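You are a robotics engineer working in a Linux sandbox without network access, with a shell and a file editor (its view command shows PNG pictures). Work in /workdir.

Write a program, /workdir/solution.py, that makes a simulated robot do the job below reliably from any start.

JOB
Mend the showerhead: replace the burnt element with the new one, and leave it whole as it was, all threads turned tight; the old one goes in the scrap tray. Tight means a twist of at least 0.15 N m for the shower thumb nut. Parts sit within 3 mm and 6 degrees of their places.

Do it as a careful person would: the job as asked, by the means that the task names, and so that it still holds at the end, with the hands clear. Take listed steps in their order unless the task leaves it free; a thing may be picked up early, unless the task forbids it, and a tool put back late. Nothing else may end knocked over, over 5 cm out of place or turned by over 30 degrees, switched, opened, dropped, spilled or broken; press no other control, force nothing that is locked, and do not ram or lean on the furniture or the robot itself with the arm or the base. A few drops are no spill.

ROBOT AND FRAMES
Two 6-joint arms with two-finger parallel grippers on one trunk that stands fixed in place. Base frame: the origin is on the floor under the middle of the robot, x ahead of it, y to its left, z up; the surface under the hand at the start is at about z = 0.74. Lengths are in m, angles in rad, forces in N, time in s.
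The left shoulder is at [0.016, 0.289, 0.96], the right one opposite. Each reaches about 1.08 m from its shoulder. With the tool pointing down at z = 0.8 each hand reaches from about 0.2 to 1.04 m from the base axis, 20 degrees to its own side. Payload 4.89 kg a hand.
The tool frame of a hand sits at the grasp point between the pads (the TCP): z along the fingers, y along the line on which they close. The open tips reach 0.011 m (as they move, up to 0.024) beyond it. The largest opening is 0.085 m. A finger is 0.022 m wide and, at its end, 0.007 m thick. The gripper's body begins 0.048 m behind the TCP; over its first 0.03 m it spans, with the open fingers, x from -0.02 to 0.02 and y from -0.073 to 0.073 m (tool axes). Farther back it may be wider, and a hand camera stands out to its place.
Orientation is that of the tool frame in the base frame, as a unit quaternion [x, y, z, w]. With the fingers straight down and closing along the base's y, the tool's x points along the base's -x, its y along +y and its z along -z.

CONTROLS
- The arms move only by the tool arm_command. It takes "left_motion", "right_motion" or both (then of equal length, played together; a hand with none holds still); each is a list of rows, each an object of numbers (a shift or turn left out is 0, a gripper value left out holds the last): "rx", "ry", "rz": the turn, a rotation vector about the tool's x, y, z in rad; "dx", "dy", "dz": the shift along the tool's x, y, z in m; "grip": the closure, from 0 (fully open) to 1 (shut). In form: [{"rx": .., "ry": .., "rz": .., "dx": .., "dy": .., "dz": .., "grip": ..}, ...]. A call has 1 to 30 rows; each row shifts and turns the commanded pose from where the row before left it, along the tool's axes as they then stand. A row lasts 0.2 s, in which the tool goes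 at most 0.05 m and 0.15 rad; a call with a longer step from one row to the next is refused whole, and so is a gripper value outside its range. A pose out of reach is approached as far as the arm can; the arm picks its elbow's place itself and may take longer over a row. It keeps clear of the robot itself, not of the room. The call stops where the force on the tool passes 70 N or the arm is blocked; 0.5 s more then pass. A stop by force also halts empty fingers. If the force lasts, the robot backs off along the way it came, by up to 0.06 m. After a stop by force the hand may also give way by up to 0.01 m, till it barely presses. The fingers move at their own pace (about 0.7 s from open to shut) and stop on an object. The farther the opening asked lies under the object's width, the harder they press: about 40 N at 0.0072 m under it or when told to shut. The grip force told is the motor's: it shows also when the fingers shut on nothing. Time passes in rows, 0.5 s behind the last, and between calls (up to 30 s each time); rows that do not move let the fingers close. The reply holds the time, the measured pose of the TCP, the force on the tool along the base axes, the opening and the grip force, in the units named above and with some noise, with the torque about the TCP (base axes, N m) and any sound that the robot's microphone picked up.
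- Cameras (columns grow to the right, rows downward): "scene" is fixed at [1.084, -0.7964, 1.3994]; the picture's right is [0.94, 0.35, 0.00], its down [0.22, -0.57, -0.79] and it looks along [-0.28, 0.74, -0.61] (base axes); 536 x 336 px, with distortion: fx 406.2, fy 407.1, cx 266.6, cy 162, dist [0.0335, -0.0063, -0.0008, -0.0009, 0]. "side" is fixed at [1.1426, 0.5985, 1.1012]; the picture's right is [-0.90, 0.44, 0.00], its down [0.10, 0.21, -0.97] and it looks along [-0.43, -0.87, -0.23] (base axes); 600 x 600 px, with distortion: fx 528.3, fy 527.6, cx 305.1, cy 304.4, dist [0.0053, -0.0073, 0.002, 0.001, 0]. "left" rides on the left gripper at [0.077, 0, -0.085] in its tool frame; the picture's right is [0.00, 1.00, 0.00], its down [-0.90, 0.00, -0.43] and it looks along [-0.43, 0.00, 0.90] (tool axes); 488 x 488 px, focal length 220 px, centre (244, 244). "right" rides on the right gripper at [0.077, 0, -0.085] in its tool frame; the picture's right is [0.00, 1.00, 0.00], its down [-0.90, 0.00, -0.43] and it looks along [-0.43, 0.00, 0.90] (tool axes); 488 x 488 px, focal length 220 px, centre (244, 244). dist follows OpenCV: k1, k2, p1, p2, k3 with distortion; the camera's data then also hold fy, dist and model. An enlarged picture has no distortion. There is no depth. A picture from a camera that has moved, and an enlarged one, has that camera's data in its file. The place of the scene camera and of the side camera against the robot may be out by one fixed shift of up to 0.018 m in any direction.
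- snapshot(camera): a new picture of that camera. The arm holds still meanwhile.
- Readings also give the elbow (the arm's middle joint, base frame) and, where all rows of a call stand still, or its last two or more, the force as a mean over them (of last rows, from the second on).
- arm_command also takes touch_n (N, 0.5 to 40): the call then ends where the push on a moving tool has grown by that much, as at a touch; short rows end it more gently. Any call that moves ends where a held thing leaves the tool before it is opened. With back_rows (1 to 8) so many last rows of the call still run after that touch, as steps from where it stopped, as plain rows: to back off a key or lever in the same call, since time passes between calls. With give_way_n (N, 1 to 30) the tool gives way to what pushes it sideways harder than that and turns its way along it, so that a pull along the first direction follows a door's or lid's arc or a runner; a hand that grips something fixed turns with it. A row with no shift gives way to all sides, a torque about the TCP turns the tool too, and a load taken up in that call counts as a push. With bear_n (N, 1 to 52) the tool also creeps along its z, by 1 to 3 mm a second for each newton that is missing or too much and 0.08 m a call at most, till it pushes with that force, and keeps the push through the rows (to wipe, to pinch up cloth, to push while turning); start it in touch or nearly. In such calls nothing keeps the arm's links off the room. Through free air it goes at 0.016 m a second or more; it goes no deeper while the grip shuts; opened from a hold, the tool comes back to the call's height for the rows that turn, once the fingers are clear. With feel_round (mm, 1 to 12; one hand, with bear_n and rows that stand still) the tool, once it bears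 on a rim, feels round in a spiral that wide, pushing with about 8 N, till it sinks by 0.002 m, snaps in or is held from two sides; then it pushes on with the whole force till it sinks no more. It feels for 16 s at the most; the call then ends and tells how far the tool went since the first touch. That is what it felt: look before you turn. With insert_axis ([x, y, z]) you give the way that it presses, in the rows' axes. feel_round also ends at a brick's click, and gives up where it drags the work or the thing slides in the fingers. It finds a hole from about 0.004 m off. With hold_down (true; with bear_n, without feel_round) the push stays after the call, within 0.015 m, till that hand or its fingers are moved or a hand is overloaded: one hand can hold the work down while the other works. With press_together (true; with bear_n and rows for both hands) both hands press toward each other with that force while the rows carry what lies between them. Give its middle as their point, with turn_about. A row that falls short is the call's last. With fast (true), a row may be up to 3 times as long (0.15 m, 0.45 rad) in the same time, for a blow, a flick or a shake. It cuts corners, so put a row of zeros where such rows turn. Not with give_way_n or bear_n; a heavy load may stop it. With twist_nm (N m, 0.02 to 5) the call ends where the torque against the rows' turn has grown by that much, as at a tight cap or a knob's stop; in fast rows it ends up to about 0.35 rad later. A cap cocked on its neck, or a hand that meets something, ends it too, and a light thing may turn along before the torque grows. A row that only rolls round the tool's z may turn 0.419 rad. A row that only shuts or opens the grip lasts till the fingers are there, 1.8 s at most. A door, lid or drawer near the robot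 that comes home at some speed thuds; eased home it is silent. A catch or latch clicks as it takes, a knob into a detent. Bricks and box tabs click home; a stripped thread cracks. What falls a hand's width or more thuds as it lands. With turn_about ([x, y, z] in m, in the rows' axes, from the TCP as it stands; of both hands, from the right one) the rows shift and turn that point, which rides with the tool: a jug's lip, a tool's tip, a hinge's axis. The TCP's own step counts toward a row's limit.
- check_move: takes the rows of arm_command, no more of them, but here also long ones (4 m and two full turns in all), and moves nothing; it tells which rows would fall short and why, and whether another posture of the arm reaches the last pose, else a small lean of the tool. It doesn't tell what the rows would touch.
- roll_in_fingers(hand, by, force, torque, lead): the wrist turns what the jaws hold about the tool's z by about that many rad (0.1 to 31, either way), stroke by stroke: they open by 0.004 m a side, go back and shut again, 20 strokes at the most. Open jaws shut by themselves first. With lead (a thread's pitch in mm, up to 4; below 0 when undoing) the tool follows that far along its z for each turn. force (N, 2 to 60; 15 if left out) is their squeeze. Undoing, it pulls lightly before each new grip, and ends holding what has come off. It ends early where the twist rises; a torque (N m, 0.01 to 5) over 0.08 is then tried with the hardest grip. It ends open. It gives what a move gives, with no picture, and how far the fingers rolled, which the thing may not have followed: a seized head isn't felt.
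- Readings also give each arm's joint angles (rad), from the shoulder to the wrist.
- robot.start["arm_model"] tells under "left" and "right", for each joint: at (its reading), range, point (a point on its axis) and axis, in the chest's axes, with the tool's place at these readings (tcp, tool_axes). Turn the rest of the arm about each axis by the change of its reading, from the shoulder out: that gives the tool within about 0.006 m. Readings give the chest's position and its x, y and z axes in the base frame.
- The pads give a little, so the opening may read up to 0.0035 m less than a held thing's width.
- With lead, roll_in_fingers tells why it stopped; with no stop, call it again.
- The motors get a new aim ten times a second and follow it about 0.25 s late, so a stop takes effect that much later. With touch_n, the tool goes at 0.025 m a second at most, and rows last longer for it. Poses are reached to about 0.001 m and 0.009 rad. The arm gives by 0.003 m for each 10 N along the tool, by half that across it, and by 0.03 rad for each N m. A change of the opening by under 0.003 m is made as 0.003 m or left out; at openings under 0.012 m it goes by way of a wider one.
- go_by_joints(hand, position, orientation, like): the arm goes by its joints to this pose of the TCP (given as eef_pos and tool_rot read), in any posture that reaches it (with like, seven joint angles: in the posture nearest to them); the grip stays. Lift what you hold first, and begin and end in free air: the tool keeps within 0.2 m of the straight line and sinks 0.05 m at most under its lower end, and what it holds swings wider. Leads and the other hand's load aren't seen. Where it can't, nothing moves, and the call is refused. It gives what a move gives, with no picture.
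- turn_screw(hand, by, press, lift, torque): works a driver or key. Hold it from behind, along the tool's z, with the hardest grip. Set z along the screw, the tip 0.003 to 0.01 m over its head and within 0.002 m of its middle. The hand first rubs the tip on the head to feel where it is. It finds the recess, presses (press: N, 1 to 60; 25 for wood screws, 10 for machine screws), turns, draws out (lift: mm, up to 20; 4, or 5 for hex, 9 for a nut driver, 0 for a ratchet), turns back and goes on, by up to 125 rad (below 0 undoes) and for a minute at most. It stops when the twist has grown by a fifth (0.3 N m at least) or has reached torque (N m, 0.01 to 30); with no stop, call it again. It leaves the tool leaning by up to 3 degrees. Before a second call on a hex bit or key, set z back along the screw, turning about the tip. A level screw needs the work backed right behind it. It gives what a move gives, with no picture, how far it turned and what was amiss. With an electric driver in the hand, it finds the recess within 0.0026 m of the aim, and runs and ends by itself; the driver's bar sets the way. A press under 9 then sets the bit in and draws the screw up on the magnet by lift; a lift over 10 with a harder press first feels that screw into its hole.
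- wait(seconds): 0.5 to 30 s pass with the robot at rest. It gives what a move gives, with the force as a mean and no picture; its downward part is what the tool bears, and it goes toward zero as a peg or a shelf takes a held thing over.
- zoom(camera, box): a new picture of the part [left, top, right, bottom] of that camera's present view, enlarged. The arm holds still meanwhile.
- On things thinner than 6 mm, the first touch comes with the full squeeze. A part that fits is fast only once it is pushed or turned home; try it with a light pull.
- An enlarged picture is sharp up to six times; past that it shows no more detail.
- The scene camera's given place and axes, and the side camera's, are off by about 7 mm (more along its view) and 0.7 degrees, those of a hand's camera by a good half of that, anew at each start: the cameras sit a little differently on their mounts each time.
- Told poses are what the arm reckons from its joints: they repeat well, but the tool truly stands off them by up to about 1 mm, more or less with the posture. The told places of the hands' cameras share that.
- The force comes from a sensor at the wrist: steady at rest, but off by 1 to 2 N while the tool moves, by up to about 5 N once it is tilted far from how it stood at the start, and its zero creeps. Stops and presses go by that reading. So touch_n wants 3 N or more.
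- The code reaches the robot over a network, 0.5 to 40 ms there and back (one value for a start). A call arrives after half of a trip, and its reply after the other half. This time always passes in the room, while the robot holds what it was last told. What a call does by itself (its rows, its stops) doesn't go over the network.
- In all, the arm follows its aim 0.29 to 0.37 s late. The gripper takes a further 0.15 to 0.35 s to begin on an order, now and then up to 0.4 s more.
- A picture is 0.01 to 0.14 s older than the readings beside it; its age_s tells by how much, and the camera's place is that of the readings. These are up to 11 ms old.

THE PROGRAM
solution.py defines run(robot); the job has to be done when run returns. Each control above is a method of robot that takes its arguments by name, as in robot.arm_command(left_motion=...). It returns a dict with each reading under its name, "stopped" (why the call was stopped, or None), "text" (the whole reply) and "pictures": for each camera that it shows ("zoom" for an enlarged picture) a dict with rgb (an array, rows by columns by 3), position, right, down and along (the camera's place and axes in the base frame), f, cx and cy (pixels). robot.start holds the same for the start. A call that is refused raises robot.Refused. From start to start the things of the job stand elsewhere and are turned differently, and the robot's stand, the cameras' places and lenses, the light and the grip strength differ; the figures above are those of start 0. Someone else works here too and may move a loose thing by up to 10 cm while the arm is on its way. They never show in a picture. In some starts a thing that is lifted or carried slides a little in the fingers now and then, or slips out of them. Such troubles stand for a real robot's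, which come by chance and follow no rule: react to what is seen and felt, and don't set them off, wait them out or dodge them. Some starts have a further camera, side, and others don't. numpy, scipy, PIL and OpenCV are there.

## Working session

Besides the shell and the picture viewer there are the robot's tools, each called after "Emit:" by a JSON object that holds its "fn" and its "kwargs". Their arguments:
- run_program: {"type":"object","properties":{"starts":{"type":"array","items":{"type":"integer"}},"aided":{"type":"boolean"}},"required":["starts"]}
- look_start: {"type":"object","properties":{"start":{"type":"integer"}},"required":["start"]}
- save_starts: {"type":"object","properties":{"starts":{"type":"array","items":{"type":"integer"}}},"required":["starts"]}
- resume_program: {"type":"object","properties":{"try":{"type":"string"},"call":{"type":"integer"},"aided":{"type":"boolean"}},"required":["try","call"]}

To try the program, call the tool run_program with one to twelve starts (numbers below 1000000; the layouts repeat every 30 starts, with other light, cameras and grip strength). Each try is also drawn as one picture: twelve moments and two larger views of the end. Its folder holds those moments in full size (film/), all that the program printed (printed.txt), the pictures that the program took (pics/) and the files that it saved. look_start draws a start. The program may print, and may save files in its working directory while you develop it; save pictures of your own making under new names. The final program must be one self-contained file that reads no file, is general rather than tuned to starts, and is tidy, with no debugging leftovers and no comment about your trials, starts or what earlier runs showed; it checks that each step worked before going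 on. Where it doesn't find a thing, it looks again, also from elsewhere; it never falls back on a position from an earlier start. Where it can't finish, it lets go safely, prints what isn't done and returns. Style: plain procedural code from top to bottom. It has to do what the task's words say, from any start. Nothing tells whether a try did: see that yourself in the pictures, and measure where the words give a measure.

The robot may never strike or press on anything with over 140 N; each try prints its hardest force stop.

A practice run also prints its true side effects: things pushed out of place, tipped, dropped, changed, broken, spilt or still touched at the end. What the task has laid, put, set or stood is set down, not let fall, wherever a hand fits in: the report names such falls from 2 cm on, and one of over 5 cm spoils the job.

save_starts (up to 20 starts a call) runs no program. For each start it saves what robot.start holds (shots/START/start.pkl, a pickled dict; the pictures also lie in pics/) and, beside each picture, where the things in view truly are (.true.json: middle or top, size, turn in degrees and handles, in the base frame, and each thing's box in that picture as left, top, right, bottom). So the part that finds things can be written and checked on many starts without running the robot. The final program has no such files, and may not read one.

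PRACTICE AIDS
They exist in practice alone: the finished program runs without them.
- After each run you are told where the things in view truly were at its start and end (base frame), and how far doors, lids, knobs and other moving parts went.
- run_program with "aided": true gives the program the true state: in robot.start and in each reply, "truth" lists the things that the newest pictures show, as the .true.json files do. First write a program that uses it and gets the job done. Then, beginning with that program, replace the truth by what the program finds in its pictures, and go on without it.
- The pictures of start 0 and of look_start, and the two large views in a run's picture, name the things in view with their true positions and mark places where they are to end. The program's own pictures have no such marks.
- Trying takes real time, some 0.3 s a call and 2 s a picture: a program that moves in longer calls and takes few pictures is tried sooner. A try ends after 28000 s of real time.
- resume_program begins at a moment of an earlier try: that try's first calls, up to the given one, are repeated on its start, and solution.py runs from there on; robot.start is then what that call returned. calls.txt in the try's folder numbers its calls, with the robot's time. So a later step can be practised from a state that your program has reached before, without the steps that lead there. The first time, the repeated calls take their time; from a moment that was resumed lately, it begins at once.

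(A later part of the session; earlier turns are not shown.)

```bash
cd /workdir; for s in 2 10; do echo == $s; grep -n -B14 -A6 "trouble" runs/016_start$s/log.txt | cut -c1-230 | head -70; done
```

```text
== 2
282- 401.5 c277 arm 1 r [ 878.6 -227.7  902.5] [-90.2   0. ] F [-0.4  0.   0.9] Mz 0.01 gap 0.0418 f 0.0
283- 402.3 c278 go_ 0 r [ 878.6 -227.7  902.5] [-90.2   0. ] F [-0.7 -0.2  0.4] Mz 0.01 gap 0.0418 f 0.0
284- 403.8 c279 arm 4 r [ 878.6 -227.9  778. ] [-90.2   0. ] F [-0.6  0.2  1.3] Mz 0.0 gap 0.0418 f 0.0
285- 404.9 c280 arm 2 touch_n r [ 878.1 -228.   772.1] [-90.2   0. ] F [-0.4  0.6  1.3] Mz 0.01 gap 0.0418 f 0.0
286- 406.1 c281 arm 1 r [ 878.1 -228.   772.1] [-90.2   0. ] F [-0.5  0.3  1.2] Mz 0.01 gap 0.0216 f 3.5
287- 408.6 c282 arm 9 r [ 878.1 -228.   902.4] [-90.2   0. ] F [-0.4 -0.2  0.7] Mz -0.01 gap 0.0216 f 3.7
288- 410.1 c283 arm 4 r [ 760.3 -202.3  901.7] [-90.2  -0.1] F [ 0.5 -0.1  1. ] Mz 0.0 gap 0.0216 f 3.9
289- 410.9 c284 go_ 0 r [ 760.3 -202.2  901.8] [-90.2   0. ] F [0.5 0.1 1.5] Mz 0.01 gap 0.0216 f 3.8
290- 410.9 c285   fit washer q 0.80 [ 760.8 -203.7  877. ] moved [ 0.5 -1.4 -0.1] yaw -7.0 tilt 1.2 err [-0.2 -1.7 -1. ] yaw 74 tilt 5 t 0.1
291- 410.9 c286   fit rose q 1.00 [ 760.4 -138.7  781.3] moved [ 0.1  0.  -0. ] yaw -10.0 tilt 0.0 err [ 0.4  0.3 -0.7] yaw 80 tilt 0 t 0.0
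292- 413.1 c287 arm 2 r [ 759.8 -137.3  902.8] [-90.2   0. ] F [ 0.  -0.8  1. ] Mz -0.01 gap 0.0216 f 3.4
293- 414.0 c288 go_ 0 r [ 759.8 -137.3  902.8] [-90.2   0. ] F [-0.4 -1.   0.8] Mz -0.01 gap 0.0216 f 4.0
294- 414.0 c289   fit washer q 0.83 [ 760.1 -138.7  878. ] moved [-0.1  0.1  0. ] yaw -1.3 tilt 2.0 err [ 0.1 -1.7 -1. ] yaw 74 tilt 5 t 0.1
295- 417.5 c290 arm 13 touch_n r [ 760.2 -138.3  869.9] [-90.2  -0.1] F [0.1 0.4 2.5] Mz 0.0 gap 0.0212 f 2.4 stopped in row 13 (right hand): the held thing left the tool; the commanded pose is now the measured one
296: 417.5 ## trouble: the washer is not between the fingers
297- 419.8 c291 arm 1 r [ 760.2 -138.3  869.9] [-90.2   0. ] F [0.  0.5 1.8] Mz 0.02 gap 0.0454 f 0.2
298- 420.7 c292 arm 1 r [ 760.1 -137.   901.4] [-90.2   0. ] F [0.  0.  0.8] Mz -0.01 gap 0.0454 f 0.1
299- 421.6 c293 go_ 0 r [ 760.  -138.4  902.7] [-90.2   0. ] F [-0.7 -0.3  0.9] Mz 0.0 gap 0.0454 f 0.0
300- 421.6 c294   fit rose q 0.96 [ 760.3 -138.8  781.3] moved [-0.1 -0.1  0. ] yaw -10.0 tilt 0.0 err [ 0.3  0.2 -0.7] yaw 80 tilt 0 t 0.0
301- 421.6 c295   fit washer q 0.85 [ 760.4 -139.4  845.3] moved [ 0.1 -0.7 -0. ] yaw -1.8 tilt 0.0 err [ 0.4 -0.4 -0.7] yaw 67 tilt 0 t 0.1
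302- 421.6 ## done: fit the washer
--
398- 607.5 c390 arm 1 r [ 761.4 -138.9  876.8] [-1.9 -0.6] F [-4.6 -2.8 28.7] Mz 0.15 gap 0.0299 f 41.9
399- 608.3 c391 arm 1 r [ 761.5 -138.9  876.5] [-2.6 -0.6] F [-3.6 -2.1 28.7] Mz 0.19 gap 0.0299 f 41.4
400- 609.3 c392 arm 1 r [ 761.5 -138.8  876.4] [-2.9 -0.7] F [-3.7 -1.6 27.2] Mz 0.19 gap 0.0299 f 41.7
401- 610.2 c393 arm 1 r [ 761.6 -138.9  876.2] [-3.2 -0.6] F [-4.1 -2.7 30.9] Mz 0.09 gap 0.0299 f 41.6
402- 611.0 c394 arm 1 r [ 761.6 -138.9  875.9] [-3.6 -0.5] F [-3.7 -2.6 31. ] Mz 0.09 gap 0.0299 f 42.0
403- 611.9 c395 arm 1 r [ 761.7 -138.9  875.9] [-3.7 -0.3] F [-3.8 -2.5 29.4] Mz 0.15 gap 0.0299 f 41.7
404- 612.8 c396 arm 1 r [ 761.7 -138.9  875.7] [-4.5 -0.7] F [-3.9 -1.8 29.1] Mz 0.15 gap 0.0299 f 42.2
405- 613.6 c397 arm 1 r [ 761.8 -138.9  875.5] [-4.6 -0.7] F [-4.  -1.7 30.9] Mz 0.06 gap 0.0299 f 41.7
406- 614.5 c398 arm 1 r [ 761.8 -138.9  875.4] [-4.6 -0.7] F [-3.8 -1.6 30.8] Mz 0.05 gap 0.0299 f 41.5
407- 615.4 c399 arm 1 r [ 761.9 -139.   874.7] [-5.  -0.7] F [-4.4 -1.5 30.3] Mz 0.09 gap 0.0299 f 41.7
408- 616.2 c400 arm 1 r [ 761.8 -139.   874.4] [-5.4 -0.7] F [-2.4 -0.5 30.4] Mz 0.09 gap 0.0299 f 41.7
409- 617.1 c401 arm 1 r [ 761.8 -139.   874.4] [-5.5 -0.7] F [-2.1 -0.7 30.1] Mz 0.08 gap 0.0299 f 42.1
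410- 618.0 c402 arm 1 r [ 761.9 -139.   874. ] [-5.6 -0.7] F [-2.1 -0.3 31.3] Mz 0.01 gap 0.0299 f 41.6
411- 618.8 c403 arm 1 r [ 762.  -139.   873.3] [-6.  -0.8] F [-0.9 -0.8 30.8] Mz 0.05 gap 0.0299 f 41.9
412: 618.8 ## trouble: the nut does not get tight
413- 619.7 c404 arm 1 r [ 762.  -139.   873.3] [-5.8 -0.7] F [-0.4 -0.2  1.3] Mz -0.17 gap 0.0299 f 41.6
414- 621.0 c405 arm 1 r [ 761.9 -138.9  873.3] [-5.7 -1. ] F [-0.5  0.3  0.7] Mz 0.0 gap 0.0475 f 0.1
415- 621.8 c406 arm 1 r [ 762.1 -138.9  902. ] [-5.7 -1. ] F [-0.9  1.3  0.4] Mz -0.02 gap 0.0475 f 0.0
416- 624.7 c407 arm 11 r [ 760.4 -139.   902.1] [-89.7   0. ] F [-0.5 -0.2  0.6] Mz 0.0 gap 0.0475 f 0.0
417- 625.6 c408 go_ 0 r [ 760.4 -139.   902.1] [-90.2   0.1] F [-0.2 -0.1  0.2] Mz 0.01 gap 0.0475 f 0.1
418- 625.6 c409   fit rose q 0.84 [ 762.3 -138.7  781.3] moved [ 2.6  0.2 -0. ] yaw -9.1 tilt 0.0 err [ 0.3  0.3 -0.7] yaw 81 tilt 0 t 0.0
== 10
278- 398.5 c274 arm 1 r [ 747.5 -366.1  902.4] [-89.9  -0.1] F [-0.1  0.4  0.4] Mz 0.01 gap 0.0408 f 0.0
279- 399.4 c275 go_ 0 r [ 747.5 -366.1  902.4] [-89.9  -0.2] F [-0.1  0.7  0.6] Mz 0.01 gap 0.0408 f 0.0
280- 400.9 c276 arm 4 r [ 747.5 -366.2  778.1] [-89.9  -0.2] F [-0.2  0.4  0.6] Mz 0.0 gap 0.0408 f 0.0
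281- 402.0 c277 arm 2 touch_n r [ 747.8 -366.3  772.9] [-89.9  -0.1] F [0.  0.6 0.8] Mz 0.01 gap 0.0408 f 0.1
282- 403.3 c278 arm 1 r [ 747.8 -366.3  772.2] [-89.9  -0.1] F [0.  0.7 0.8] Mz 0.02 gap 0.0224 f 3.5
283- 405.8 c279 arm 9 r [ 747.7 -366.2  902. ] [-89.9  -0.1] F [-0.3  0.4 -0.4] Mz 0.0 gap 0.0224 f 3.4
284- 407.6 c280 arm 6 r [ 850.2 -544.6  901.6] [-89.9   0. ] F [0.1 0.6 0.6] Mz 0.01 gap 0.0224 f 3.4
285- 408.5 c281 go_ 0 r [ 850.6 -544.6  902.4] [-89.9  -0.1] F [0.5 0.8 0.3] Mz 0.0 gap 0.0224 f 3.1
286- 408.5 c282   fit washer q 0.84 [ 850.4 -545.6  877.5] moved [-0.2 -0.8  0. ] yaw -3.9 tilt 0.6 err [-0.6 -1.6 -1.5] yaw 83 tilt 3 t 0.1
287- 408.5 c283   fit rose q 1.00 [ 851.1 -481.   781.3] moved [ 0.2  0.4 -0. ] yaw -8.5 tilt 0.0 err [-0.9 -1.  -0.7] yaw 82 tilt 0 t 0.0
288- 409.8 c284 arm 2 r [ 851.3 -479.9  902.2] [-89.9  -0.2] F [-0.1  0.   0.7] Mz -0.01 gap 0.0224 f 3.3
289- 410.6 c285 go_ 0 r [ 851.2 -480.   902.2] [-89.9  -0.1] F [0.3 0.2 0.9] Mz -0.02 gap 0.0224 f 3.5
290- 410.6 c286   fit washer q 0.85 [ 851.1 -481.   877.4] moved [0. 0. 0.] yaw 3.4 tilt 1.8 err [-0.9 -2.  -1.6] yaw 83 tilt 3 t 0.1
291- 414.2 c287 arm 13 touch_n r [ 851.2 -480.1  869.7] [-89.9  -0.2] F [0.1 0.5 1.1] Mz 0.01 gap 0.0211 f 0.8 stopped in row 13 (right hand): the held thing left the tool; the commanded pose is now the measured one
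292: 414.2 ## trouble: the washer is not between the fingers
293- 415.5 c288 arm 1 r [ 851.1 -480.1  869.7] [-89.9  -0.2] F [-0.2  0.5  0.4] Mz 0.01 gap 0.0452 f 0.2
294- 416.4 c289 arm 1 r [ 851.  -480.   901.6] [-89.9  -0.1] F [-0.1  0.5 -0.6] Mz -0.02 gap 0.0452 f 0.2
295- 417.2 c290 go_ 0 r [ 850.9 -481.2  902.2] [-89.9  -0.2] F [0.1 0.5 0.3] Mz -0.01 gap 0.0452 f 0.0
296- 417.2 c291   fit rose q 0.94 [ 851.  -481.   781.3] moved [-0.1 -0.1 -0. ] yaw -8.5 tilt 0.0 err [-1.  -1.  -0.7] yaw 82 tilt 0 t 0.0
297- 417.2 c292   fit washer q 0.54 [ 851.  -483.3  845.3] moved [-0.  -2.3  0. ] yaw -0.0 tilt 0.0 err [-1.  -4.3  0.3] yaw 66 tilt 27 t 0.1
298- 417.2 ## done: fit the washer
```

```bash
cd /workdir && for s in 1 2 3 4 5 6 7 8 9 10 12 19; do echo == $s; grep -B6 "done: tighten" runs/016_start$s/log.txt | cut -c1-200 | head -4; done
```

```text
== 1
 596.8 c392 arm 1 r [ 882.4 -190.9  855.9] [ 0.5 -0.3] F [-0.6 -0.6 21.2] Mz 0.16 gap 0.0293 f 27.5
 597.6 c393 arm 1 r [ 882.4 -190.9  855.9] [ 0.3 -0.5] F [-0.5 -1.  22.7] Mz 0.2 gap 0.0293 f 28.1
 598.5 c394 arm 1 r [ 882.4 -190.9  855.9] [-0.2 -0.5] F [ 0.2 -0.5 23.3] Mz 0.27 gap 0.0293 f 27.6
 599.9 c395 arm 4 r [ 882.1 -191.1  855.9] [-0.7 -0.1] F [ 2.1 -1.6  2.4] Mz 0.03 gap 0.0293 f 28.0
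== 2
 648.8 c426 arm 1 r [ 762.8 -138.9  880.4] [170.6   0.3] F [-4.6 -1.3 19.9] Mz 0.14 gap 0.0299 f 42.2
 649.6 c427 arm 1 r [ 762.8 -138.9  880.4] [170.1   0.4] F [-4.6 -1.3 19.9] Mz 0.21 gap 0.0299 f 41.3
 650.5 c428 arm 1 r [ 762.8 -138.9  880.3] [169.4   0.4] F [-4.4 -1.7 20.1] Mz 0.26 gap 0.0299 f 41.9
 652.0 c429 arm 4 r [ 762.9 -138.9  880.4] [169.2   0.2] F [-0.6 -0.7  1. ] Mz 0.12 gap 0.0299 f 41.9
== 3
 697.0 c456 arm 1 r [ 869.5 -197.8  880.5] [165.5   0.3] F [-4.  -0.6 19.8] Mz 0.21 gap 0.0289 f 40.9
 697.9 c457 arm 1 r [ 869.3 -197.9  880.3] [164.9   0.2] F [-3.5 -0.5 17.9] Mz 0.26 gap 0.0289 f 40.4
 699.1 c458 arm 3 r [ 869.3 -197.9  880.3] [164.6   0.2] F [-1.1 -0.6  4.6] Mz 0.12 gap 0.0289 f 41.1
 700.0 c459 arm 1 r [ 869.3 -197.9  880.3] [164.6   0.2] F [ 0.2 -0.3  1.1] Mz 0.01 gap 0.0289 f 40.6
== 4
 723.4 c462 arm 1 r [ 755.4 -147.1  881. ] [-4.6 -0.9] F [-2.5 -0.5 30.9] Mz 0.15 gap 0.0299 f 43.7
 724.3 c463 arm 1 r [ 755.4 -147.1  881. ] [-5. -1.] F [-2.4 -0.8 30.6] Mz 0.25 gap 0.0299 f 43.7
 726.0 c464 arm 5 r [ 755.1 -147.3  881.2] [-5.5 -0.9] F [3.5 1.1 3.4] Mz 0.05 gap 0.0299 f 43.6
 726.9 c465 arm 1 r [ 755.3 -147.3  881.2] [-5.6 -0.6] F [ 2.5 -1.   0.3] Mz -0.02 gap 0.0299 f 44.1
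== 5
 671.8 c436 arm 1 r [ 787.1 -259.3  856.8] [-9.1 -0.7] F [-2.2  0.3 28.6] Mz 0.02 gap 0.0295 f 33.4
 672.7 c437 arm 1 r [ 787.1 -259.3  856.8] [-9.1 -0.7] F [-0.1 -1.4 28.5] Mz 0.2 gap 0.0295 f 32.5
 673.6 c438 arm 1 r [ 787.1 -259.3  856.8] [-9.3 -0.7] F [-0.4 -1.2 28.5] Mz 0.23 gap 0.0295 f 32.8
 675.3 c439 arm 5 r [ 786.6 -259.4  856.9] [-9.8 -0.4] F [ 1.7 -1.1  2.8] Mz 0.14 gap 0.0295 f 32.7
== 6
 612.4 c392 arm 1 r [ 883.5 -112.1  855.7] [ 1.6 -0.6] F [ 0.6 -0.7 23.7] Mz 0.17 gap 0.0296 f 32.8
 613.3 c393 arm 1 r [ 883.6 -112.1  855.7] [ 1.  -0.6] F [-2.  -1.8 24.2] Mz 0.24 gap 0.0296 f 32.8
 614.8 c394 arm 4 r [ 883.4 -112.2  855.7] [ 0.7 -0.5] F [1.6 1.1 4.1] Mz 0.08 gap 0.0296 f 33.2
 615.7 c395 arm 1 r [ 883.3 -112.2  855.8] [ 0.6 -0.3] F [ 1.8 -1.3  2.4] Mz 0.03 gap 0.0296 f 32.8
== 7
 618.3 c406 arm 1 r [ 817.2 -178.9  864.8] [-9.5 -1.1] F [-0.8 -1.5 28.4] Mz 0.22 gap 0.0292 f 39.5
 619.2 c407 arm 1 r [ 817.2 -178.9  864.7] [-10.1  -0.8] F [-0.7 -2.  27.6] Mz 0.26 gap 0.0292 f 39.6
 621.0 c408 arm 5 r [ 816.4 -179.   864.6] [-10.4  -0.6] F [3.3 1.  3.3] Mz 0.01 gap 0.0292 f 39.6
 621.9 c409 arm 1 r [ 816.1 -179.1  864.6] [-10.6  -0.7] F [3.8 1.  1.2] Mz -0.04 gap 0.0292 f 39.4
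== 8
 746.1 c500 arm 1 r [ 838.4 -195.2  855.7] [-2.1 -0.8] F [-0.3 -1.1 27.5] Mz 0.21 gap 0.0293 f 34.6
 747.0 c501 arm 1 r [ 838.3 -195.2  855.6] [-2.5 -0.9] F [ 0.6 -1.1 27.5] Mz 0.36 gap 0.0293 f 34.7
 748.7 c502 arm 5 r [ 838.  -195.4  855.8] [-3.  -0.9] F [ 5.3 -0.2  4.6] Mz 0.06 gap 0.0293 f 34.7
 749.6 c503 arm 1 r [ 837.6 -195.6  856.1] [-3.  -0.7] F [3.4 0.4 0.9] Mz 0.06 gap 0.0293 f 34.6
== 9
 637.7 c430 arm 1 r [ 769.1 -114.   881.4] [172.2   0.4] F [-4.  -2.  19.2] Mz 0.28 gap 0.0299 f 42.5
 639.1 c431 arm 4 r [ 769.2 -114.   881.4] [171.9   0.2] F [-0.2 -0.8  3. ] Mz 0.13 gap 0.0299 f 42.7
 640.8 c432 arm 1 r [ 769.1 -114.1  881.4] [171.6   0.1] F [ 0.  -0.3 -2.4] Mz 0.01 gap 0.0299 f 42.3
 642.5 c433 arm 1 r [ 769.2 -114.1  881.4] [171.6   0.1] F [-0.5  0.   2.2] Mz 0.02 gap 0.0299 f 42.4
== 10
 627.6 c408 arm 1 r [ 853.4 -482.1  855.7] [-22.4  -0.8] F [-1.3 -0.5 29.2] Mz 0.18 gap 0.0286 f 28.1
 628.5 c409 arm 1 r [ 853.4 -482.1  855.7] [-22.8  -0.8] F [-1.4 -0.4 29.2] Mz 0.28 gap 0.0286 f 27.0
 630.2 c410 arm 5 r [ 852.9 -482.1  855.5] [-23.4  -0.6] F [ 3.2 -1.2  4.2] Mz -0.02 gap 0.0286 f 27.9
 631.1 c411 arm 1 r [ 852.6 -482.1  855.4] [-23.5  -0.5] F [2.8 0.4 1.1] Mz -0.08 gap 0.0286 f 27.6
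== 12
 736.9 c491 arm 1 r [ 883.3 -147.1  879.6] [155.8   0.7] F [-1.3 -1.3 31.3] Mz 0.16 gap 0.0292 f 45.4
 737.8 c492 arm 1 r [ 883.3 -147.1  879.5] [155.2   0.8] F [-0.8 -1.7 31.1] Mz 0.23 gap 0.0292 f 45.2
 739.7 c493 arm 6 r [ 883.3 -147.2  879.5] [154.9   0.5] F [1.  1.2 5.6] Mz 0.08 gap 0.0292 f 45.0
 740.6 c494 arm 1 r [ 883.2 -147.2  879.5] [154.8   0.3] F [2.3 1.  0.5] Mz 0.02 gap 0.0292 f 44.2
== 19
 568.0 c388 arm 1 r [ 742.  -155.6  855.7] [ 2.6 -0.3] F [-0.5 -0.3 23.2] Mz 0.06 gap 0.0293 f 32.9
 568.8 c389 arm 1 r [ 742.  -155.6  855.6] [ 2.3 -0.2] F [ 0.2 -0.5 22.3] Mz 0.18 gap 0.0293 f 32.6
 569.6 c390 arm 1 r [ 742.  -155.6  855.6] [ 1.8 -0.2] F [-0.1 -0.7 22. ] Mz 0.26 gap 0.0293 f 32.9
 571.0 c391 arm 4 r [ 741.8 -155.9  855.8] [ 1.4 -0.1] F [4.1 0.7 2.2] Mz 0.06 gap 0.0293 f 33.0
```

```bash
cd /workdir && for s in 1 4; do echo == $s; sed -n '/done: fit the washer/,/done: tighten/p' runs/016_start$s/log.txt | cut -c1-190 | tail -n +18; done
```

```text
== 1
 446.9 c320   fit nut q 0.67 [ 881.6 -190.3  877.5] moved [ 0.6 -0.6  1. ] yaw -112.5 tilt 3.2 err [ 0.6 -1.3  0.5] yaw -129 tilt 0 t 0.2
 447.9 c321 go_ 0 r [ 881.2 -189.6  902.8] [162.5   0.1] F [-0.5  0.5  0. ] Mz -0.01 gap 0.0296 f 28.3
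 447.9 c322   fit nut q 0.64 [ 881.7 -190.   877.6] moved [0.1 0.3 0. ] yaw -114.3 tilt 0.3 err [ 0.7 -1.   0.6] yaw -129 tilt 0 t 0.2
 450.7 c323 arm 9 touch_n r [ 880.9 -190.1  881.7] [162.5   0.2] F [-1.2  0.  -0.2] Mz -0.01 gap 0.0296 f 28.1 stopped in row 9 (right hand): the force on the tool changed by as much as was 
 451.7 c324 arm 2 r [ 880.8 -190.2  881.6] [162.5   0.3] F [ 1.4 -1.2  7. ] Mz -0.01 gap 0.0296 f 27.6
 458.7 c325 arm 30 twist_nm r [ 880.7 -189.9  881.1] [-9.5  0.1] F [-1.8 -0.4  8.1] Mz 0.03 gap 0.0296 f 27.9
 464.5 c326 arm 26 twist_nm r [ 881.  -189.9  880.8] [-158.3    0.2] F [ 1.  -1.5  5.6] Mz 0.02 gap 0.0296 f 28.1
 465.8 c327 arm 3 r [ 880.5 -189.5  883.2] [-158.3   -0.1] F [-0.4 -0.5 -4.7] Mz 0.0 gap 0.0293 f 28.0
 466.8 c328 arm 2 r [ 880.7 -190.1  881.3] [-158.3    0. ] F [ 0.2 -1.3 -2.5] Mz 0.01 gap 0.0293 f 28.2
 468.0 c329 arm 1 r [ 880.8 -189.1  881.8] [-158.3    0. ] F [-0.1 -0.2  0. ] Mz -0.01 gap 0.048 f 0.0
 468.8 c330 arm 1 r [ 880.4 -189.2  903.1] [-158.3    0. ] F [-0.2  0.7 -0.2] Mz -0.02 gap 0.048 f 0.1
 468.8 ## done: fit the nut
 470.1 c331 arm 3 r [ 880.9 -189.9  903.7] [-89.9  -0.1] F [-0.6  0.   0.5] Mz -0.01 gap 0.048 f 0.1
 470.9 c332 go_ 0 r [ 880.9 -190.2  902.5] [-90.2  -0. ] F [-0.5  0.2  0.6] Mz -0.02 gap 0.048 f 0.1
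 470.9 c333   fit rose q 0.80 [ 881.3 -190.8  781.8] moved [ 0.4 -0.6  0. ] yaw 21.5 tilt 0.0 err [ 0.3 -0.8 -0.2] yaw 111 tilt 0 t 0.0
 471.8 c334 arm 1 r [ 880.9 -190.2  902.5] [-90.2  -0. ] F [-0.1 -0.1  0.6] Mz -0.01 gap 0.048 f 0.1
 474.8 c335 arm 12 r [ 881.4 -190.9  902.5] [167.4  -0.2] F [-0.4  0.   0.4] Mz -0.01 gap 0.048 f 0.1
 475.6 c336 go_ 0 r [ 881.3 -190.9  902.8] [167.   -0.2] F [-0.1  0.1  0.1] Mz -0.02 gap 0.048 f 0.0
 476.4 c337 arm 1 r [ 881.5 -190.6  896.7] [167.   -0.2] F [-0.3 -0.4  0.7] Mz 0.01 gap 0.048 f 0.1
 477.8 c338 arm 4 touch_n r [ 881.5 -190.8  880.3] [167.   -0.2] F [-0.2  0.1  0.8] Mz 0.0 gap 0.048 f 0.0
 479.3 c339 arm 1 r [ 881.6 -190.6  880.5] [167.   -0.2] F [0.3 0.6 0.7] Mz -0.01 gap 0.0293 f 27.9
 480.3 c340 arm 2 r [ 881.6 -190.6  880.4] [167.   -0.1] F [-1.3  0.6  7.7] Mz -0.01 gap 0.0293 f 27.8
 486.9 c341 arm 30 twist_nm r [ 880.6 -190.7  880. ] [-4.9  0.1] F [-3.8  1.1  5.6] Mz 0.03 gap 0.0293 f 27.8
 492.7 c342 arm 26 twist_nm r [ 882.  -190.8  879.5] [-153.7    0.1] F [-1.  -0.3  6. ] Mz 0.01 gap 0.0289 f 28.1
 498.0 c343 arm 17 r [ 881.7 -191.2  880.6] [167.3  -0.1] F [-0.4 -1.5  0.3] Mz 0.01 gap 0.0296 f 28.1
 499.0 c344 arm 2 r [ 881.7 -191.2  880.5] [167.1  -0.1] F [-1.2 -0.8  6.9] Mz -0.03 gap 0.0296 f 27.9
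 506.0 c345 arm 30 twist_nm r [ 881.1 -190.9  880.1] [-4.6 -0.1] F [-1.6 -0.6  7. ] Mz 0.01 gap 0.0296 f 27.8
 511.8 c346 arm 26 twist_nm r [ 881.7 -190.9  879.8] [-153.5   -0.1] F [-0.9 -1.2  6.1] Mz 0.0 gap 0.0296 f 27.8
 517.5 c347 arm 17 r [ 881.7 -191.2  880.2] [167.1  -0.2] F [-0.8 -1.   0.5] Mz -0.01 gap 0.03 f 27.6
 518.5 c348 arm 2 r [ 881.7 -191.1  880.2] [167.1  -0.1] F [-1.7 -0.7  7.1] Mz -0.02 gap 0.03 f 27.6
 525.1 c349 arm 30 twist_nm r [ 881.3 -191.1  879.7] [-4.8  0. ] F [-2.  -1.3  6.4] Mz 0.0 gap 0.03 f 27.4
 530.9 c350 arm 26 twist_nm r [ 881.7 -190.9  879.3] [-153.7    0.1] F [-1.4 -1.2  5.1] Mz 0.0 gap 0.03 f 27.9
 536.2 c351 arm 17 r [ 881.1 -191.   880.4] [167.1  -0.2] F [-0.7 -1.1  0.3] Mz 0.0 gap 0.03 f 28.3
 537.2 c352 arm 2 r [ 881.1 -191.   880.3] [167.1  -0.1] F [-1.5 -0.4  7.2] Mz 0.0 gap 0.03 f 27.9
 543.8 c353 arm 30 twist_nm r [ 881.9 -191.   879.8] [-4.8 -0.1] F [ 1.  -1.8  7. ] Mz 0.01 gap 0.03 f 27.7
 549.6 c354 arm 26 twist_nm r [ 881.2 -191.   879.4] [-153.8   -0.1] F [-1.4 -0.2  5.3] Mz 0.02 gap 0.03 f 28.3
 556.7 c355 arm 30 r [ 881.6 -190.9  879.9] [70.7  0. ] F [-0.2  0.1 -0.1] Mz -0.01 gap 0.0386 f 0.0
 560.7 c356 arm 13 r [ 881.6 -191.3  879.2] [167.1   0. ] F [ 0.2 -1.1  0.4] Mz 0.02 gap 0.0296 f 27.4
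 561.7 c357 arm 2 r [ 881.5 -191.3  879.2] [167.3   0.3] F [ 1.6 -1.7  8.5] Mz 0.02 gap 0.0296 f 28.0
 568.3 c358 arm 30 twist_nm r [ 881.3 -191.2  878.7] [ 4.8 -0.1] F [-0.7 -0.6  0.4] Mz -0.12 gap 0.0296 f 27.6 stopped in row 29 (right hand): the torque grew by the amount asked; the comman
 569.4 c359 arm 2 r [ 881.3 -191.2  878.7] [ 4.9 -0.2] F [-2.  -1.1  8.8] Mz -0.07 gap 0.0296 f 28.1
 570.4 c360 arm 2 r [ 881.4 -191.2  878.6] [ 5.2 -0.3] F [-4.2 -1.6 17.6] Mz 0.02 gap 0.0296 f 28.3
 571.2 c361 arm 1 r [ 881.4 -191.2  878.6] [ 5.2 -0.3] F [-4.  -1.7 17.5] Mz 0.02 gap 0.0296 f 27.7
 572.0 c362 arm 1 r [ 881.5 -191.1  878.4] [ 4.6 -0.3] F [-3.8 -1.2 17.4] Mz 0.09 gap 0.0296 f 27.8
 572.9 c363 arm 1 r [ 881.5 -191.3  877.7] [ 4.6 -0.3] F [-3.8 -1.5 18.4] Mz 0.06 gap 0.0296 f 27.8
 573.7 c364 arm 1 r [ 881.6 -191.3  877.6] [ 4.2 -0.2] F [-3.8 -1.1 17.7] Mz 0.08 gap 0.0296 f 27.9
 574.5 c365 arm 1 r [ 881.8 -191.1  877. ] [ 4.2 -0.2] F [-4.  -1.8 18.7] Mz 0.09 gap 0.0296 f 27.7
 575.3 c366 arm 1 r [ 882.1 -191.2  875.8] [ 3.9 -0.6] F [-3.9 -1.1 18. ] Mz 0.09 gap 0.0296 f 28.0
 576.1 c367 arm 1 r [ 882.2 -191.2  875.8] [ 3.9 -0.6] F [-3.6 -1.4 17.9] Mz 0.06 gap 0.0296 f 27.5
 577.0 c368 arm 1 r [ 882.3 -190.9  874.4] [ 3.9 -0.6] F [-3.7 -1.4 19.6] Mz 0.08 gap 0.0296 f 27.7
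 577.8 c369 arm 1 r [ 882.3 -191.   874.3] [ 3.4 -0.5] F [-2.  -2.5 19.1] Mz 0.11 gap 0.0296 f 27.2
 578.6 c370 arm 1 r [ 882.3 -191.   874.2] [ 3.  -0.3] F [-0.3 -0.7 18.5] Mz 0.13 gap 0.0296 f 27.7
 579.4 c371 arm 1 r [ 882.4 -191.   874. ] [ 2.9 -0.3] F [-2.4 -2.  20.2] Mz 0.1 gap 0.0296 f 27.1
 580.4 c372 arm 1 r [ 882.1 -190.9  873.3] [ 2.4 -0.6] F [-2.  -1.8 19.7] Mz 0.13 gap 0.0296 f 27.8
 581.2 c373 arm 1 r [ 882.1 -190.9  873.3] [ 2.3 -0.6] F [-1.9 -2.2 19.6] Mz 0.06 gap 0.0296 f 27.9
 582.0 c374 arm 1 r [ 882.2 -190.9  873.2] [ 1.8 -0.5] F [-1.6 -2.2 17.6] Mz 0.12 gap 0.0296 f 28.5
 582.8 c375 arm 1 r [ 882.3 -191.   872.5] [ 1.8 -0.5] F [-0.5 -0.4 19.9] Mz 0.08 gap 0.0296 f 27.3
 583.6 c376 arm 1 r [ 882.4 -190.9  871.7] [ 1.4 -0.5] F [-2.  -1.8 19.1] Mz 0.11 gap 0.0296 f 27.9
 584.5 c377 arm 1 r [ 882.4 -191.1  870.3] [ 1.3 -0.5] F [-0.5  0.  19.8] Mz 0.07 gap 0.0296 f 27.6
 585.3 c378 arm 1 r [ 882.3 -191.2  869.3] [ 1.3 -0.5] F [-0.3  0.3 19.7] Mz 0.08 gap 0.0296 f 27.9
 586.1 c379 arm 1 r [ 882.5 -191.1  868.4] [ 1.3 -0.5] F [-0.1 -0.5 19.8] Mz 0.07 gap 0.0296 f 27.4
 586.9 c380 arm 1 r [ 882.2 -191.   867.2] [ 1.3 -0.5] F [ 0.  -0.3 20.3] Mz 0.08 gap 0.0296 f 27.9
 587.8 c381 arm 1 r [ 882.3 -191.   866.7] [ 1.  -0.5] F [-1.5 -2.  19.1] Mz 0.11 gap 0.0296 f 27.7
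 588.6 c382 arm 1 r [ 882.3 -191.1  865.7] [ 1.  -0.5] F [-0.3 -0.1 19.7] Mz 0.06 gap 0.0296 f 27.9
 589.4 c383 arm 1 r [ 882.5 -191.   863.5] [ 1.  -0.5] F [ 0.3 -1.  19.4] Mz 0.06 gap 0.0296 f 27.7
 590.2 c384 arm 1 r [ 882.4 -191.2  862.3] [ 1.  -0.6] F [-0.5 -0.3 20.4] Mz 0.08 gap 0.0296 f 27.6
 591.0 c385 arm 1 r [ 882.5 -191.3  861.7] [ 1.  -0.6] F [-0.9 -0.6 20.5] Mz 0.07 gap 0.0293 f 27.6
 591.9 c386 arm 1 r [ 882.5 -191.3  861.5] [ 0.7 -0.3] F [ 0.1 -0.6 19.9] Mz 0.1 gap 0.0296 f 27.3
 592.7 c387 arm 1 r [ 882.5 -190.8  859.8] [ 0.6 -0.3] F [-0.4 -0.8 19.8] Mz 0.07 gap 0.0293 f 27.8
 593.5 c388 arm 1 r [ 882.6 -191.   858.7] [ 0.6 -0.3] F [-0.5 -0.8 19.8] Mz 0.08 gap 0.0293 f 28.2
 594.3 c389 arm 1 r [ 882.5 -191.2  857. ] [ 0.6 -0.3] F [-0.6 -0.4 19.7] Mz 0.08 gap 0.0293 f 27.5
 595.2 c390 arm 1 r [ 882.4 -190.9  855.9] [ 0.6 -0.3] F [-1.  -0.6 20.8] Mz 0.09 gap 0.0293 f 27.8
 596.0 c391 arm 1 r [ 882.4 -190.9  855.9] [ 0.5 -0.5] F [-1.6 -1.1 21.1] Mz 0.17 gap 0.0293 f 28.0
 596.8 c392 arm 1 r [ 882.4 -190.9  855.9] [ 0.5 -0.3] F [-0.6 -0.6 21.2] Mz 0.16 gap 0.0293 f 27.5
 597.6 c393 arm 1 r [ 882.4 -190.9  855.9] [ 0.3 -0.5] F [-0.5 -1.  22.7] Mz 0.2 gap 0.0293 f 28.1
 598.5 c394 arm 1 r [ 882.4 -190.9  855.9] [-0.2 -0.5] F [ 0.2 -0.5 23.3] Mz 0.27 gap 0.0293 f 27.6
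 599.9 c395 arm 4 r [ 882.1 -191.1  855.9] [-0.7 -0.1] F [ 2.1 -1.6  2.4] Mz 0.03 gap 0.0293 f 28.0
 601.1 c396 arm 1 r [ 881.5 -191.   854.8] [-0.8 -0.1] F [ 0.3 -0.2  0.5] Mz 0.0 gap 0.048 f 0.1
 602.1 c397 arm 2 r [ 881.3 -190.8  902.9] [-0.8 -0.1] F [ 0.1 -0.1 -0.8] Mz -0.03 gap 0.048 f 0.1
 602.1 ## done: tighten the nut
== 4
 521.2 c366   fit nut q 0.65 [ 754.  -147.8  878.3] moved [0.1 0.1 0.6] yaw -98.4 tilt 1.1 err [1.  0.2 0.3] yaw -114 tilt 0 t 0.2
 523.5 c367 arm 9 touch_n r [ 753.7 -147.9  888.8] [166.2   0. ] F [-0.3  0.3  0.7] Mz 0.0 gap 0.0296 f 44.2 stopped in row 8 (right hand): the force on the tool changed by as much as was as
 524.8 c368 arm 5 touch_n r [ 753.8 -148.5  886.6] [166.2   0. ] F [ 0.4 -0.1  0. ] Mz -0.02 gap 0.0296 f 44.3 stopped in row 4 (right hand): the force on the tool changed by as much as was 
 525.7 c369 arm 1 r [ 753.9 -147.8  902.7] [166.2   0. ] F [0.2 0.3 0.3] Mz -0.03 gap 0.0296 f 44.2
 532.4 c370 arm 30 r [ 753.1 -211.   903.3] [-74.   -0.2] F [-0.2  0.3  0. ] Mz -0.02 gap 0.0296 f 43.9
 533.5 c371 arm 2 r [ 753.5 -215.2  902.9] [-89.9  -0.2] F [ 0.  -0.1  0.3] Mz -0.02 gap 0.0296 f 43.4
 534.4 c372 go_ 0 r [ 753.5 -215.2  902.8] [-89.9  -0.2] F [ 0.1 -0.1 -0.1] Mz -0.02 gap 0.0296 f 43.8
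 534.4 c373   fit nut q 0.67 [ 753.6 -215.3  877.3] moved [ 0.1 -0.2 -0.9] yaw 4.3 tilt 2.0 err [-0.4  0.7 -0.7] yaw -10 tilt 0 t 0.2
 534.4 c374   fit rose q 1.00 [ 753.6 -148.   781.7] moved [-0.2 -0.  -0. ] yaw -12.4 tilt 0.0 err [-0.4  1.  -0.3] yaw 123 tilt 0 t 0.0
 541.4 c375 arm 30 r [ 752.  -151.7  902.6] [150.3  -0.1] F [ 0.1 -0.2  0. ] Mz -0.01 gap 0.0296 f 43.5
 542.5 c376 arm 2 r [ 752.5 -147.4  902.3] [166.2  -0.1] F [-0.1 -0.4  0.1] Mz -0.02 gap 0.0296 f 43.7
 543.4 c377 go_ 0 r [ 752.5 -147.5  902.3] [166.2  -0.1] F [-0.3 -0.4 -0.1] Mz -0.02 gap 0.0296 f 43.9
 543.4 c378   fit nut q 0.64 [ 752.7 -147.7  877.7] moved [ 0.3 -0.   0.9] yaw -98.0 tilt 1.8 err [0.7 0.3 0.7] yaw -114 tilt 0 t 0.2
 544.6 c379 go_ 0 r [ 752.5 -147.5  902.3] [166.2  -0.1] F [ 0.  -0.3  0.1] Mz -0.02 gap 0.0296 f 43.5
 544.6 c380   fit nut q 0.68 [ 752.7 -147.6  877.6] moved [-0.   0.1 -0.1] yaw -98.3 tilt 1.7 err [0.7 0.4 0.6] yaw -114 tilt 0 t 0.2
 547.4 c381 arm 9 touch_n r [ 752.1 -147.2  880.9] [166.2  -0.1] F [ 0.2 -0.4  0.8] Mz 0.02 gap 0.0293 f 44.2 stopped in row 9 (right hand): the force on the tool changed by as much as was a
 548.5 c382 arm 2 r [ 752.1 -147.2  880.9] [166.2  -0. ] F [-2.  -1.4  8.6] Mz 0.02 gap 0.0293 f 43.7
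 555.2 c383 arm 30 twist_nm r [ 751.6 -147.1  880.4] [-5.6 -0.1] F [-1.5 -0.8  6.8] Mz 0.0 gap 0.0293 f 43.9
 561.1 c384 arm 26 twist_nm r [ 752.3 -147.1  880.4] [-154.5    0. ] F [0.6 1.7 6.1] Mz 0.01 gap 0.0293 f 43.9
 562.4 c385 arm 3 r [ 751.8 -147.4  882.8] [-154.5   -0.4] F [-0.2 -0.1 -4.9] Mz -0.03 gap 0.0293 f 43.4
 563.5 c386 arm 2 r [ 752.3 -147.2  880.4] [-154.5   -0.2] F [-0.5 -0.2 -3.8] Mz -0.03 gap 0.0293 f 44.1
 565.3 c387 arm 1 r [ 752.4 -147.   880.4] [-154.5   -0.2] F [0.  0.  0.5] Mz -0.02 gap 0.0481 f 0.0
 566.2 c388 arm 1 r [ 751.7 -147.3  903.1] [-154.5   -0.2] F [ 0.1 -0.3  0.1] Mz -0.04 gap 0.0481 f 0.0
 566.2 ## done: fit the nut
 568.7 c389 arm 9 r [ 753.3 -148.2  903.5] [-89.8   0.1] F [ 0.2 -0.1  0.3] Mz -0.02 gap 0.0481 f 0.1
 569.6 c390 go_ 0 r [ 753.3 -148.1  902.6] [-89.8   0.1] F [ 0.3 -0.1  0.3] Mz -0.02 gap 0.0481 f 0.0
 569.6 c391   fit rose q 0.83 [ 752.8 -146.8  781.7] moved [-0.8  1.3  0. ] yaw -12.6 tilt 0.0 err [-0.2  0.2 -0.3] yaw 123 tilt 0 t 0.0
 570.5 c392 arm 1 r [ 753.3 -148.1  902.6] [-89.8   0.1] F [ 0.3 -0.2  0.3] Mz -0.02 gap 0.0481 f 0.1
 573.6 c393 arm 12 r [ 753.1 -146.9  902.6] [171.4  -0.1] F [-0.2  0.1  0. ] Mz -0.03 gap 0.0481 f 0.1
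 574.5 c394 go_ 0 r [ 753.1 -146.9  902.6] [171.4  -0.1] F [-0.2 -0.1  0.1] Mz -0.02 gap 0.0481 f 0.0
 575.5 c395 arm 1 r [ 753.  -146.9  896.6] [171.4  -0.1] F [0.2 0.2 0.2] Mz -0.02 gap 0.0481 f 0.0
 577.0 c396 arm 4 touch_n r [ 753.2 -146.9  880. ] [171.4  -0.1] F [0.4 0.5 1. ] Mz -0.01 gap 0.0481 f 0.0
 578.5 c397 arm 1 r [ 753.2 -147.1  880.1] [171.4  -0.1] F [ 0.  -1.5  1.4] Mz 0.01 gap 0.0296 f 43.6
 579.6 c398 arm 2 r [ 753.2 -147.2  880. ] [171.4   0. ] F [-2.  -1.6  8.4] Mz 0.02 gap 0.0296 f 43.9
 586.3 c399 arm 30 twist_nm r [ 752.  -146.5  879.9] [-0.1  0.1] F [-4.4  0.   6.7] Mz 0.01 gap 0.0296 f 44.4
 592.2 c400 arm 26 twist_nm r [ 753.4 -146.2  879.5] [-149.4    0.3] F [1.1 0.9 6.3] Mz 0.01 gap 0.0296 f 43.6
 597.7 c401 arm 17 r [ 752.8 -146.5  881. ] [171.6  -0.1] F [ 0.2 -1.1  1.4] Mz -0.02 gap 0.0296 f 43.8
 598.8 c402 arm 2 r [ 752.8 -146.4  881. ] [171.6  -0.1] F [-1.  -1.3  8.8] Mz -0.02 gap 0.0296 f 43.6
 605.9 c403 arm 30 twist_nm r [ 752.4 -146.3  880.5] [-0.3 -0.2] F [-1.2 -0.6  8.3] Mz -0.01 gap 0.0296 f 44.0
 611.8 c404 arm 26 twist_nm r [ 753.3 -146.3  879.9] [-149.3   -0.1] F [-1.6 -0.2  6.3] Mz 0.01 gap 0.0296 f 43.6
 618.9 c405 arm 30 r [ 752.7 -146.5  882.2] [75.  0.] F [0.  0.  0.5] Mz -0.02 gap 0.0391 f 0.0
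 623.0 c406 arm 13 r [ 752.8 -146.5  881.9] [171.5  -0.1] F [ 0.3 -0.4  0.6] Mz -0.02 gap 0.0296 f 43.3
 624.1 c407 arm 2 r [ 752.8 -146.5  881.9] [171.5   0. ] F [-1.4 -0.3  8.1] Mz -0.04 gap 0.0296 f 43.8
 632.8 c408 arm 30 twist_nm r [ 753.3 -146.6  881.5] [-0.2 -0.2] F [-2.1 -0.3  8.2] Mz 0.0 gap 0.0293 f 43.8
 638.7 c409 arm 26 twist_nm r [ 753.1 -146.7  881.1] [-149.6   -0.1] F [-0.4 -0.9  6.3] Mz 0.02 gap 0.0293 f 44.1
 645.8 c410 arm 30 r [ 752.8 -146.1  883.3] [75.  -0.1] F [ 0.1 -0.5  0.8] Mz -0.02 gap 0.0391 f 0.1
 649.9 c411 arm 13 r [ 752.5 -146.5  881.8] [171.2  -0.1] F [-0.5 -1.1  0.2] Mz 0.0 gap 0.0296 f 43.7
 651.0 c412 arm 2 r [ 752.5 -146.6  881.7] [171.2  -0.1] F [-1.7 -1.6  7.5] Mz -0.01 gap 0.0296 f 43.7
 657.8 c413 arm 30 twist_nm r [ 753.6 -146.9  881.2] [-0.7 -0.2] F [ 0.4 -3.5  8. ] Mz 0.01 gap 0.0296 f 44.1
 663.7 c414 arm 26 twist_nm r [ 753.  -147.   880.8] [-149.5   -0.1] F [-1.  -0.7  8.1] Mz 0.0 gap 0.0296 f 43.9
 670.8 c415 arm 30 r [ 753.  -146.3  882.9] [75.  -0.2] F [0.7 0.2 0.3] Mz 0.02 gap 0.0397 f 0.1
 675.1 c416 arm 13 r [ 752.9 -146.9  881.9] [171.3   0.1] F [-0.6 -1.4  0. ] Mz -0.01 gap 0.0299 f 43.7
 676.2 c417 arm 2 r [ 752.9 -146.9  881.9] [171.3   0.1] F [-1.9 -1.5  7.5] Mz 0.02 gap 0.0299 f 43.4
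 682.7 c418 arm 30 twist_nm r [ 753.8 -147.   881.4] [ 8.8 -0.2] F [-1.2 -0.1  1.4] Mz -0.13 gap 0.0299 f 43.7 stopped in row 30 (right hand): the torque grew by the amount asked; the comman
 683.8 c419 arm 2 r [ 753.9 -147.1  881.4] [ 9.2 -0.3] F [-2.8 -0.6 10.3] Mz -0.07 gap 0.0299 f 43.9
 685.0 c420 arm 2 r [ 754.  -147.   881.3] [ 9.3 -0.3] F [-4.5 -1.4 18.2] Mz -0.03 gap 0.0299 f 44.1
 685.9 c421 arm 1 r [ 754.  -147.   881.3] [ 9.3 -0.3] F [-4.  -1.2 18.3] Mz -0.01 gap 0.0299 f 43.2
 686.8 c422 arm 1 r [ 754.  -147.   881.3] [ 9.1 -0.5] F [-3.9 -1.5 18.7] Mz 0.11 gap 0.0299 f 43.4
 687.8 c423 arm 1 r [ 754.1 -147.   881.3] [ 8.7 -0.5] F [-4.3 -1.4 17.6] Mz 0.16 gap 0.0299 f 43.5
 688.7 c424 arm 1 r [ 754.2 -147.   881.3] [ 8.6 -0.5] F [-5.1 -1.4 21.8] Mz 0.06 gap 0.0299 f 43.8
 689.6 c425 arm 1 r [ 754.2 -146.9  881.3] [ 8.3 -0.6] F [-4.8 -1.5 22.1] Mz 0.12 gap 0.0299 f 43.9
 690.5 c426 arm 1 r [ 754.3 -146.9  881.3] [ 7.6 -0.6] F [-5.5 -1.5 22.1] Mz 0.14 gap 0.0299 f 44.1
 691.4 c427 arm 1 r [ 754.4 -146.8  881.1] [ 7.5 -0.5] F [-5.2 -1.6 22.3] Mz 0.18 gap 0.0299 f 44.0
 692.3 c428 arm 1 r [ 754.4 -146.7  881.1] [ 7.1 -0.6] F [-4.8 -1.8 22.6] Mz 0.13 gap 0.0299 f 43.9
 693.2 c429 arm 1 r [ 754.5 -146.7  881.1] [ 6.5 -0.5] F [-5.  -0.9 21.6] Mz 0.15 gap 0.0299 f 43.7
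 694.1 c430 arm 1 r [ 754.7 -146.7  881.1] [ 6.2 -0.5] F [-5.3 -0.6 21.8] Mz 0.12 gap 0.0299 f 43.6
 695.0 c431 arm 1 r [ 754.8 -146.6  881.1] [ 6.  -0.3] F [-5.1 -1.1 22.1] Mz 0.12 gap 0.0299 f 43.6
 695.9 c432 arm 1 r [ 754.8 -146.6  881.1] [ 5.3 -0.4] F [-3.5  1.3 21.8] Mz 0.15 gap 0.0299 f 44.0
 696.8 c433 arm 1 r [ 754.8 -146.6  881.1] [ 5.  -0.4] F [-3.6  1.9 21.6] Mz 0.14 gap 0.0299 f 43.4
 697.7 c434 arm 1 r [ 754.9 -146.6  881.1] [ 4.8 -0.3] F [-3.7  1.2 21.6] Mz 0.13 gap 0.0299 f 43.8
 698.6 c435 arm 1 r [ 754.9 -146.6  881.1] [ 4.2 -0.4] F [-3.2  1.4 21.4] Mz 0.17 gap 0.0299 f 44.0
 699.5 c436 arm 1 r [ 755.2 -146.9  881.1] [ 4.  -0.3] F [-3.7  1.3 23.8] Mz 0.07 gap 0.0299 f 43.6
 700.4 c437 arm 1 r [ 755.3 -146.9  881.1] [ 3.8 -0.3] F [-3.5  1.5 23.8] Mz 0.15 gap 0.0299 f 44.3
 701.3 c438 arm 1 r [ 755.2 -147.   881.1] [ 3.6 -0.7] F [-3.3  0.9 22.9] Mz 0.16 gap 0.0299 f 43.6
 702.2 c439 arm 1 r [ 755.2 -146.9  881.1] [ 2.9 -0.7] F [-1.1  0.4 23.5] Mz 0.16 gap 0.0299 f 44.0
 703.1 c440 arm 1 r [ 755.2 -146.9  881.1] [ 2.6 -0.7] F [-3.4  1.2 23.5] Mz 0.13 gap 0.0299 f 43.8
 704.0 c441 arm 1 r [ 755.2 -146.9  881.1] [ 2.4 -0.8] F [-1.2  0.3 23.4] Mz 0.13 gap 0.0299 f 43.6
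 704.9 c442 arm 1 r [ 755.2 -146.9  881.1] [ 1.7 -0.8] F [-1.1  0.6 23.1] Mz 0.19 gap 0.0299 f 43.6
 705.8 c443 arm 1 r [ 755.2 -146.9  881.1] [ 1.6 -0.8] F [-1.6  0.1 25.3] Mz 0.08 gap 0.0299 f 43.7
 706.7 c444 arm 1 r [ 755.2 -146.9  881.1] [ 1.4 -0.9] F [-1.3  0.1 25.1] Mz 0.13 gap 0.0299 f 43.8
 707.8 c445 arm 1 r [ 755.2 -146.9  881.1] [ 1.1 -0.8] F [-1.3  0.5 25.1] Mz 0.2 gap 0.0299 f 43.7
 708.6 c446 arm 1 r [ 755.2 -146.9  881.1] [ 0.5 -0.8] F [-1.6  0.1 25.2] Mz 0.2 gap 0.0299 f 44.1
 709.6 c447 arm 1 r [ 755.2 -146.9  881.1] [ 0.3 -0.9] F [-1.7  0.4 25.3] Mz 0.12 gap 0.0299 f 43.9
 710.5 c448 arm 1 r [ 755.2 -147.   881.1] [-0.3 -0.7] F [-1.2  0.6 25.5] Mz 0.17 gap 0.0299 f 44.0
 711.4 c449 arm 1 r [ 755.2 -146.9  881.1] [-0.5 -0.8] F [-1.7  0.3 25.4] Mz 0.17 gap 0.0299 f 44.2
 712.3 c450 arm 1 r [ 755.2 -146.9  881.1] [-0.6 -0.9] F [-2.1  0.6 27.4] Mz 0.09 gap 0.0299 f 43.9
 713.2 c451 arm 1 r [ 755.2 -146.9  881.1] [-0.7 -0.9] F [-1.9  0.1 27.2] Mz 0.14 gap 0.0299 f 43.4
 714.1 c452 arm 1 r [ 755.3 -147.   881.1] [-1.4 -0.8] F [-1.9 -0.3 26.6] Mz 0.22 gap 0.0299 f 44.0
 715.0 c453 arm 1 r [ 755.2 -147.   881.1] [-1.6 -0.8] F [-1.7 -0.2 26.7] Mz 0.14 gap 0.0299 f 43.9
 715.9 c454 arm 1 r [ 755.2 -147.   881.1] [-2.2 -0.9] F [-1.5  0.  26.8] Mz 0.2 gap 0.0299 f 43.5
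 716.8 c455 arm 1 r [ 755.2 -147.   881.1] [-2.4 -1. ] F [-2.7  0.3 28.9] Mz 0.12 gap 0.0299 f 43.6
 717.7 c456 arm 1 r [ 755.3 -147.   881.1] [-2.5 -0.8] F [-2.3 -0.1 28.3] Mz 0.15 gap 0.0299 f 44.3
 718.6 c457 arm 1 r [ 755.3 -147.   881.1] [-2.7 -0.9] F [-2.1 -0.6 29.2] Mz 0.13 gap 0.0299 f 43.7
 719.5 c458 arm 1 r [ 755.3 -147.1  881.1] [-3.3 -1. ] F [-2.  -0.6 28.8] Mz 0.2 gap 0.0299 f 44.0
 720.4 c459 arm 1 r [ 755.3 -147.1  881.1] [-3.6 -0.9] F [-2.4 -0.2 28.5] Mz 0.2 gap 0.0299 f 43.7
 721.3 c460 arm 1 r [ 755.3 -147.1  881. ] [-4.1 -0.9] F [-2.5 -0.2 28.9] Mz 0.22 gap 0.0299 f 43.7
 722.5 c461 arm 1 r [ 755.4 -147.1  881.1] [-4.4 -0.9] F [-2.3 -0.1 28.4] Mz 0.18 gap 0.0299 f 44.5
 723.4 c462 arm 1 r [ 755.4 -147.1  881. ] [-4.6 -0.9] F [-2.5 -0.5 30.9] Mz 0.15 gap 0.0299 f 43.7
 724.3 c463 arm 1 r [ 755.4 -147.1  881. ] [-5. -1.] F [-2.4 -0.8 30.6] Mz 0.25 gap 0.0299 f 43.7
 726.0 c464 arm 5 r [ 755.1 -147.3  881.2] [-5.5 -0.9] F [3.5 1.1 3.4] Mz 0.05 gap 0.0299 f 43.6
 726.9 c465 arm 1 r [ 755.3 -147.3  881.2] [-5.6 -0.6] F [ 2.5 -1.   0.3] Mz -0.02 gap 0.0299 f 44.1
 728.2 c466 arm 1 r [ 754.5 -146.7  881.4] [-5.6 -0.2] F [0.  0.1 0.3] Mz -0.01 gap 0.0484 f 0.0
 729.1 c467 arm 1 r [ 754.1 -146.9  902.5] [-5.6 -0.2] F [ 0.3 -0.2 -0.1] Mz -0.03 gap 0.0484 f 0.1
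 729.1 ## done: tighten the nut
```

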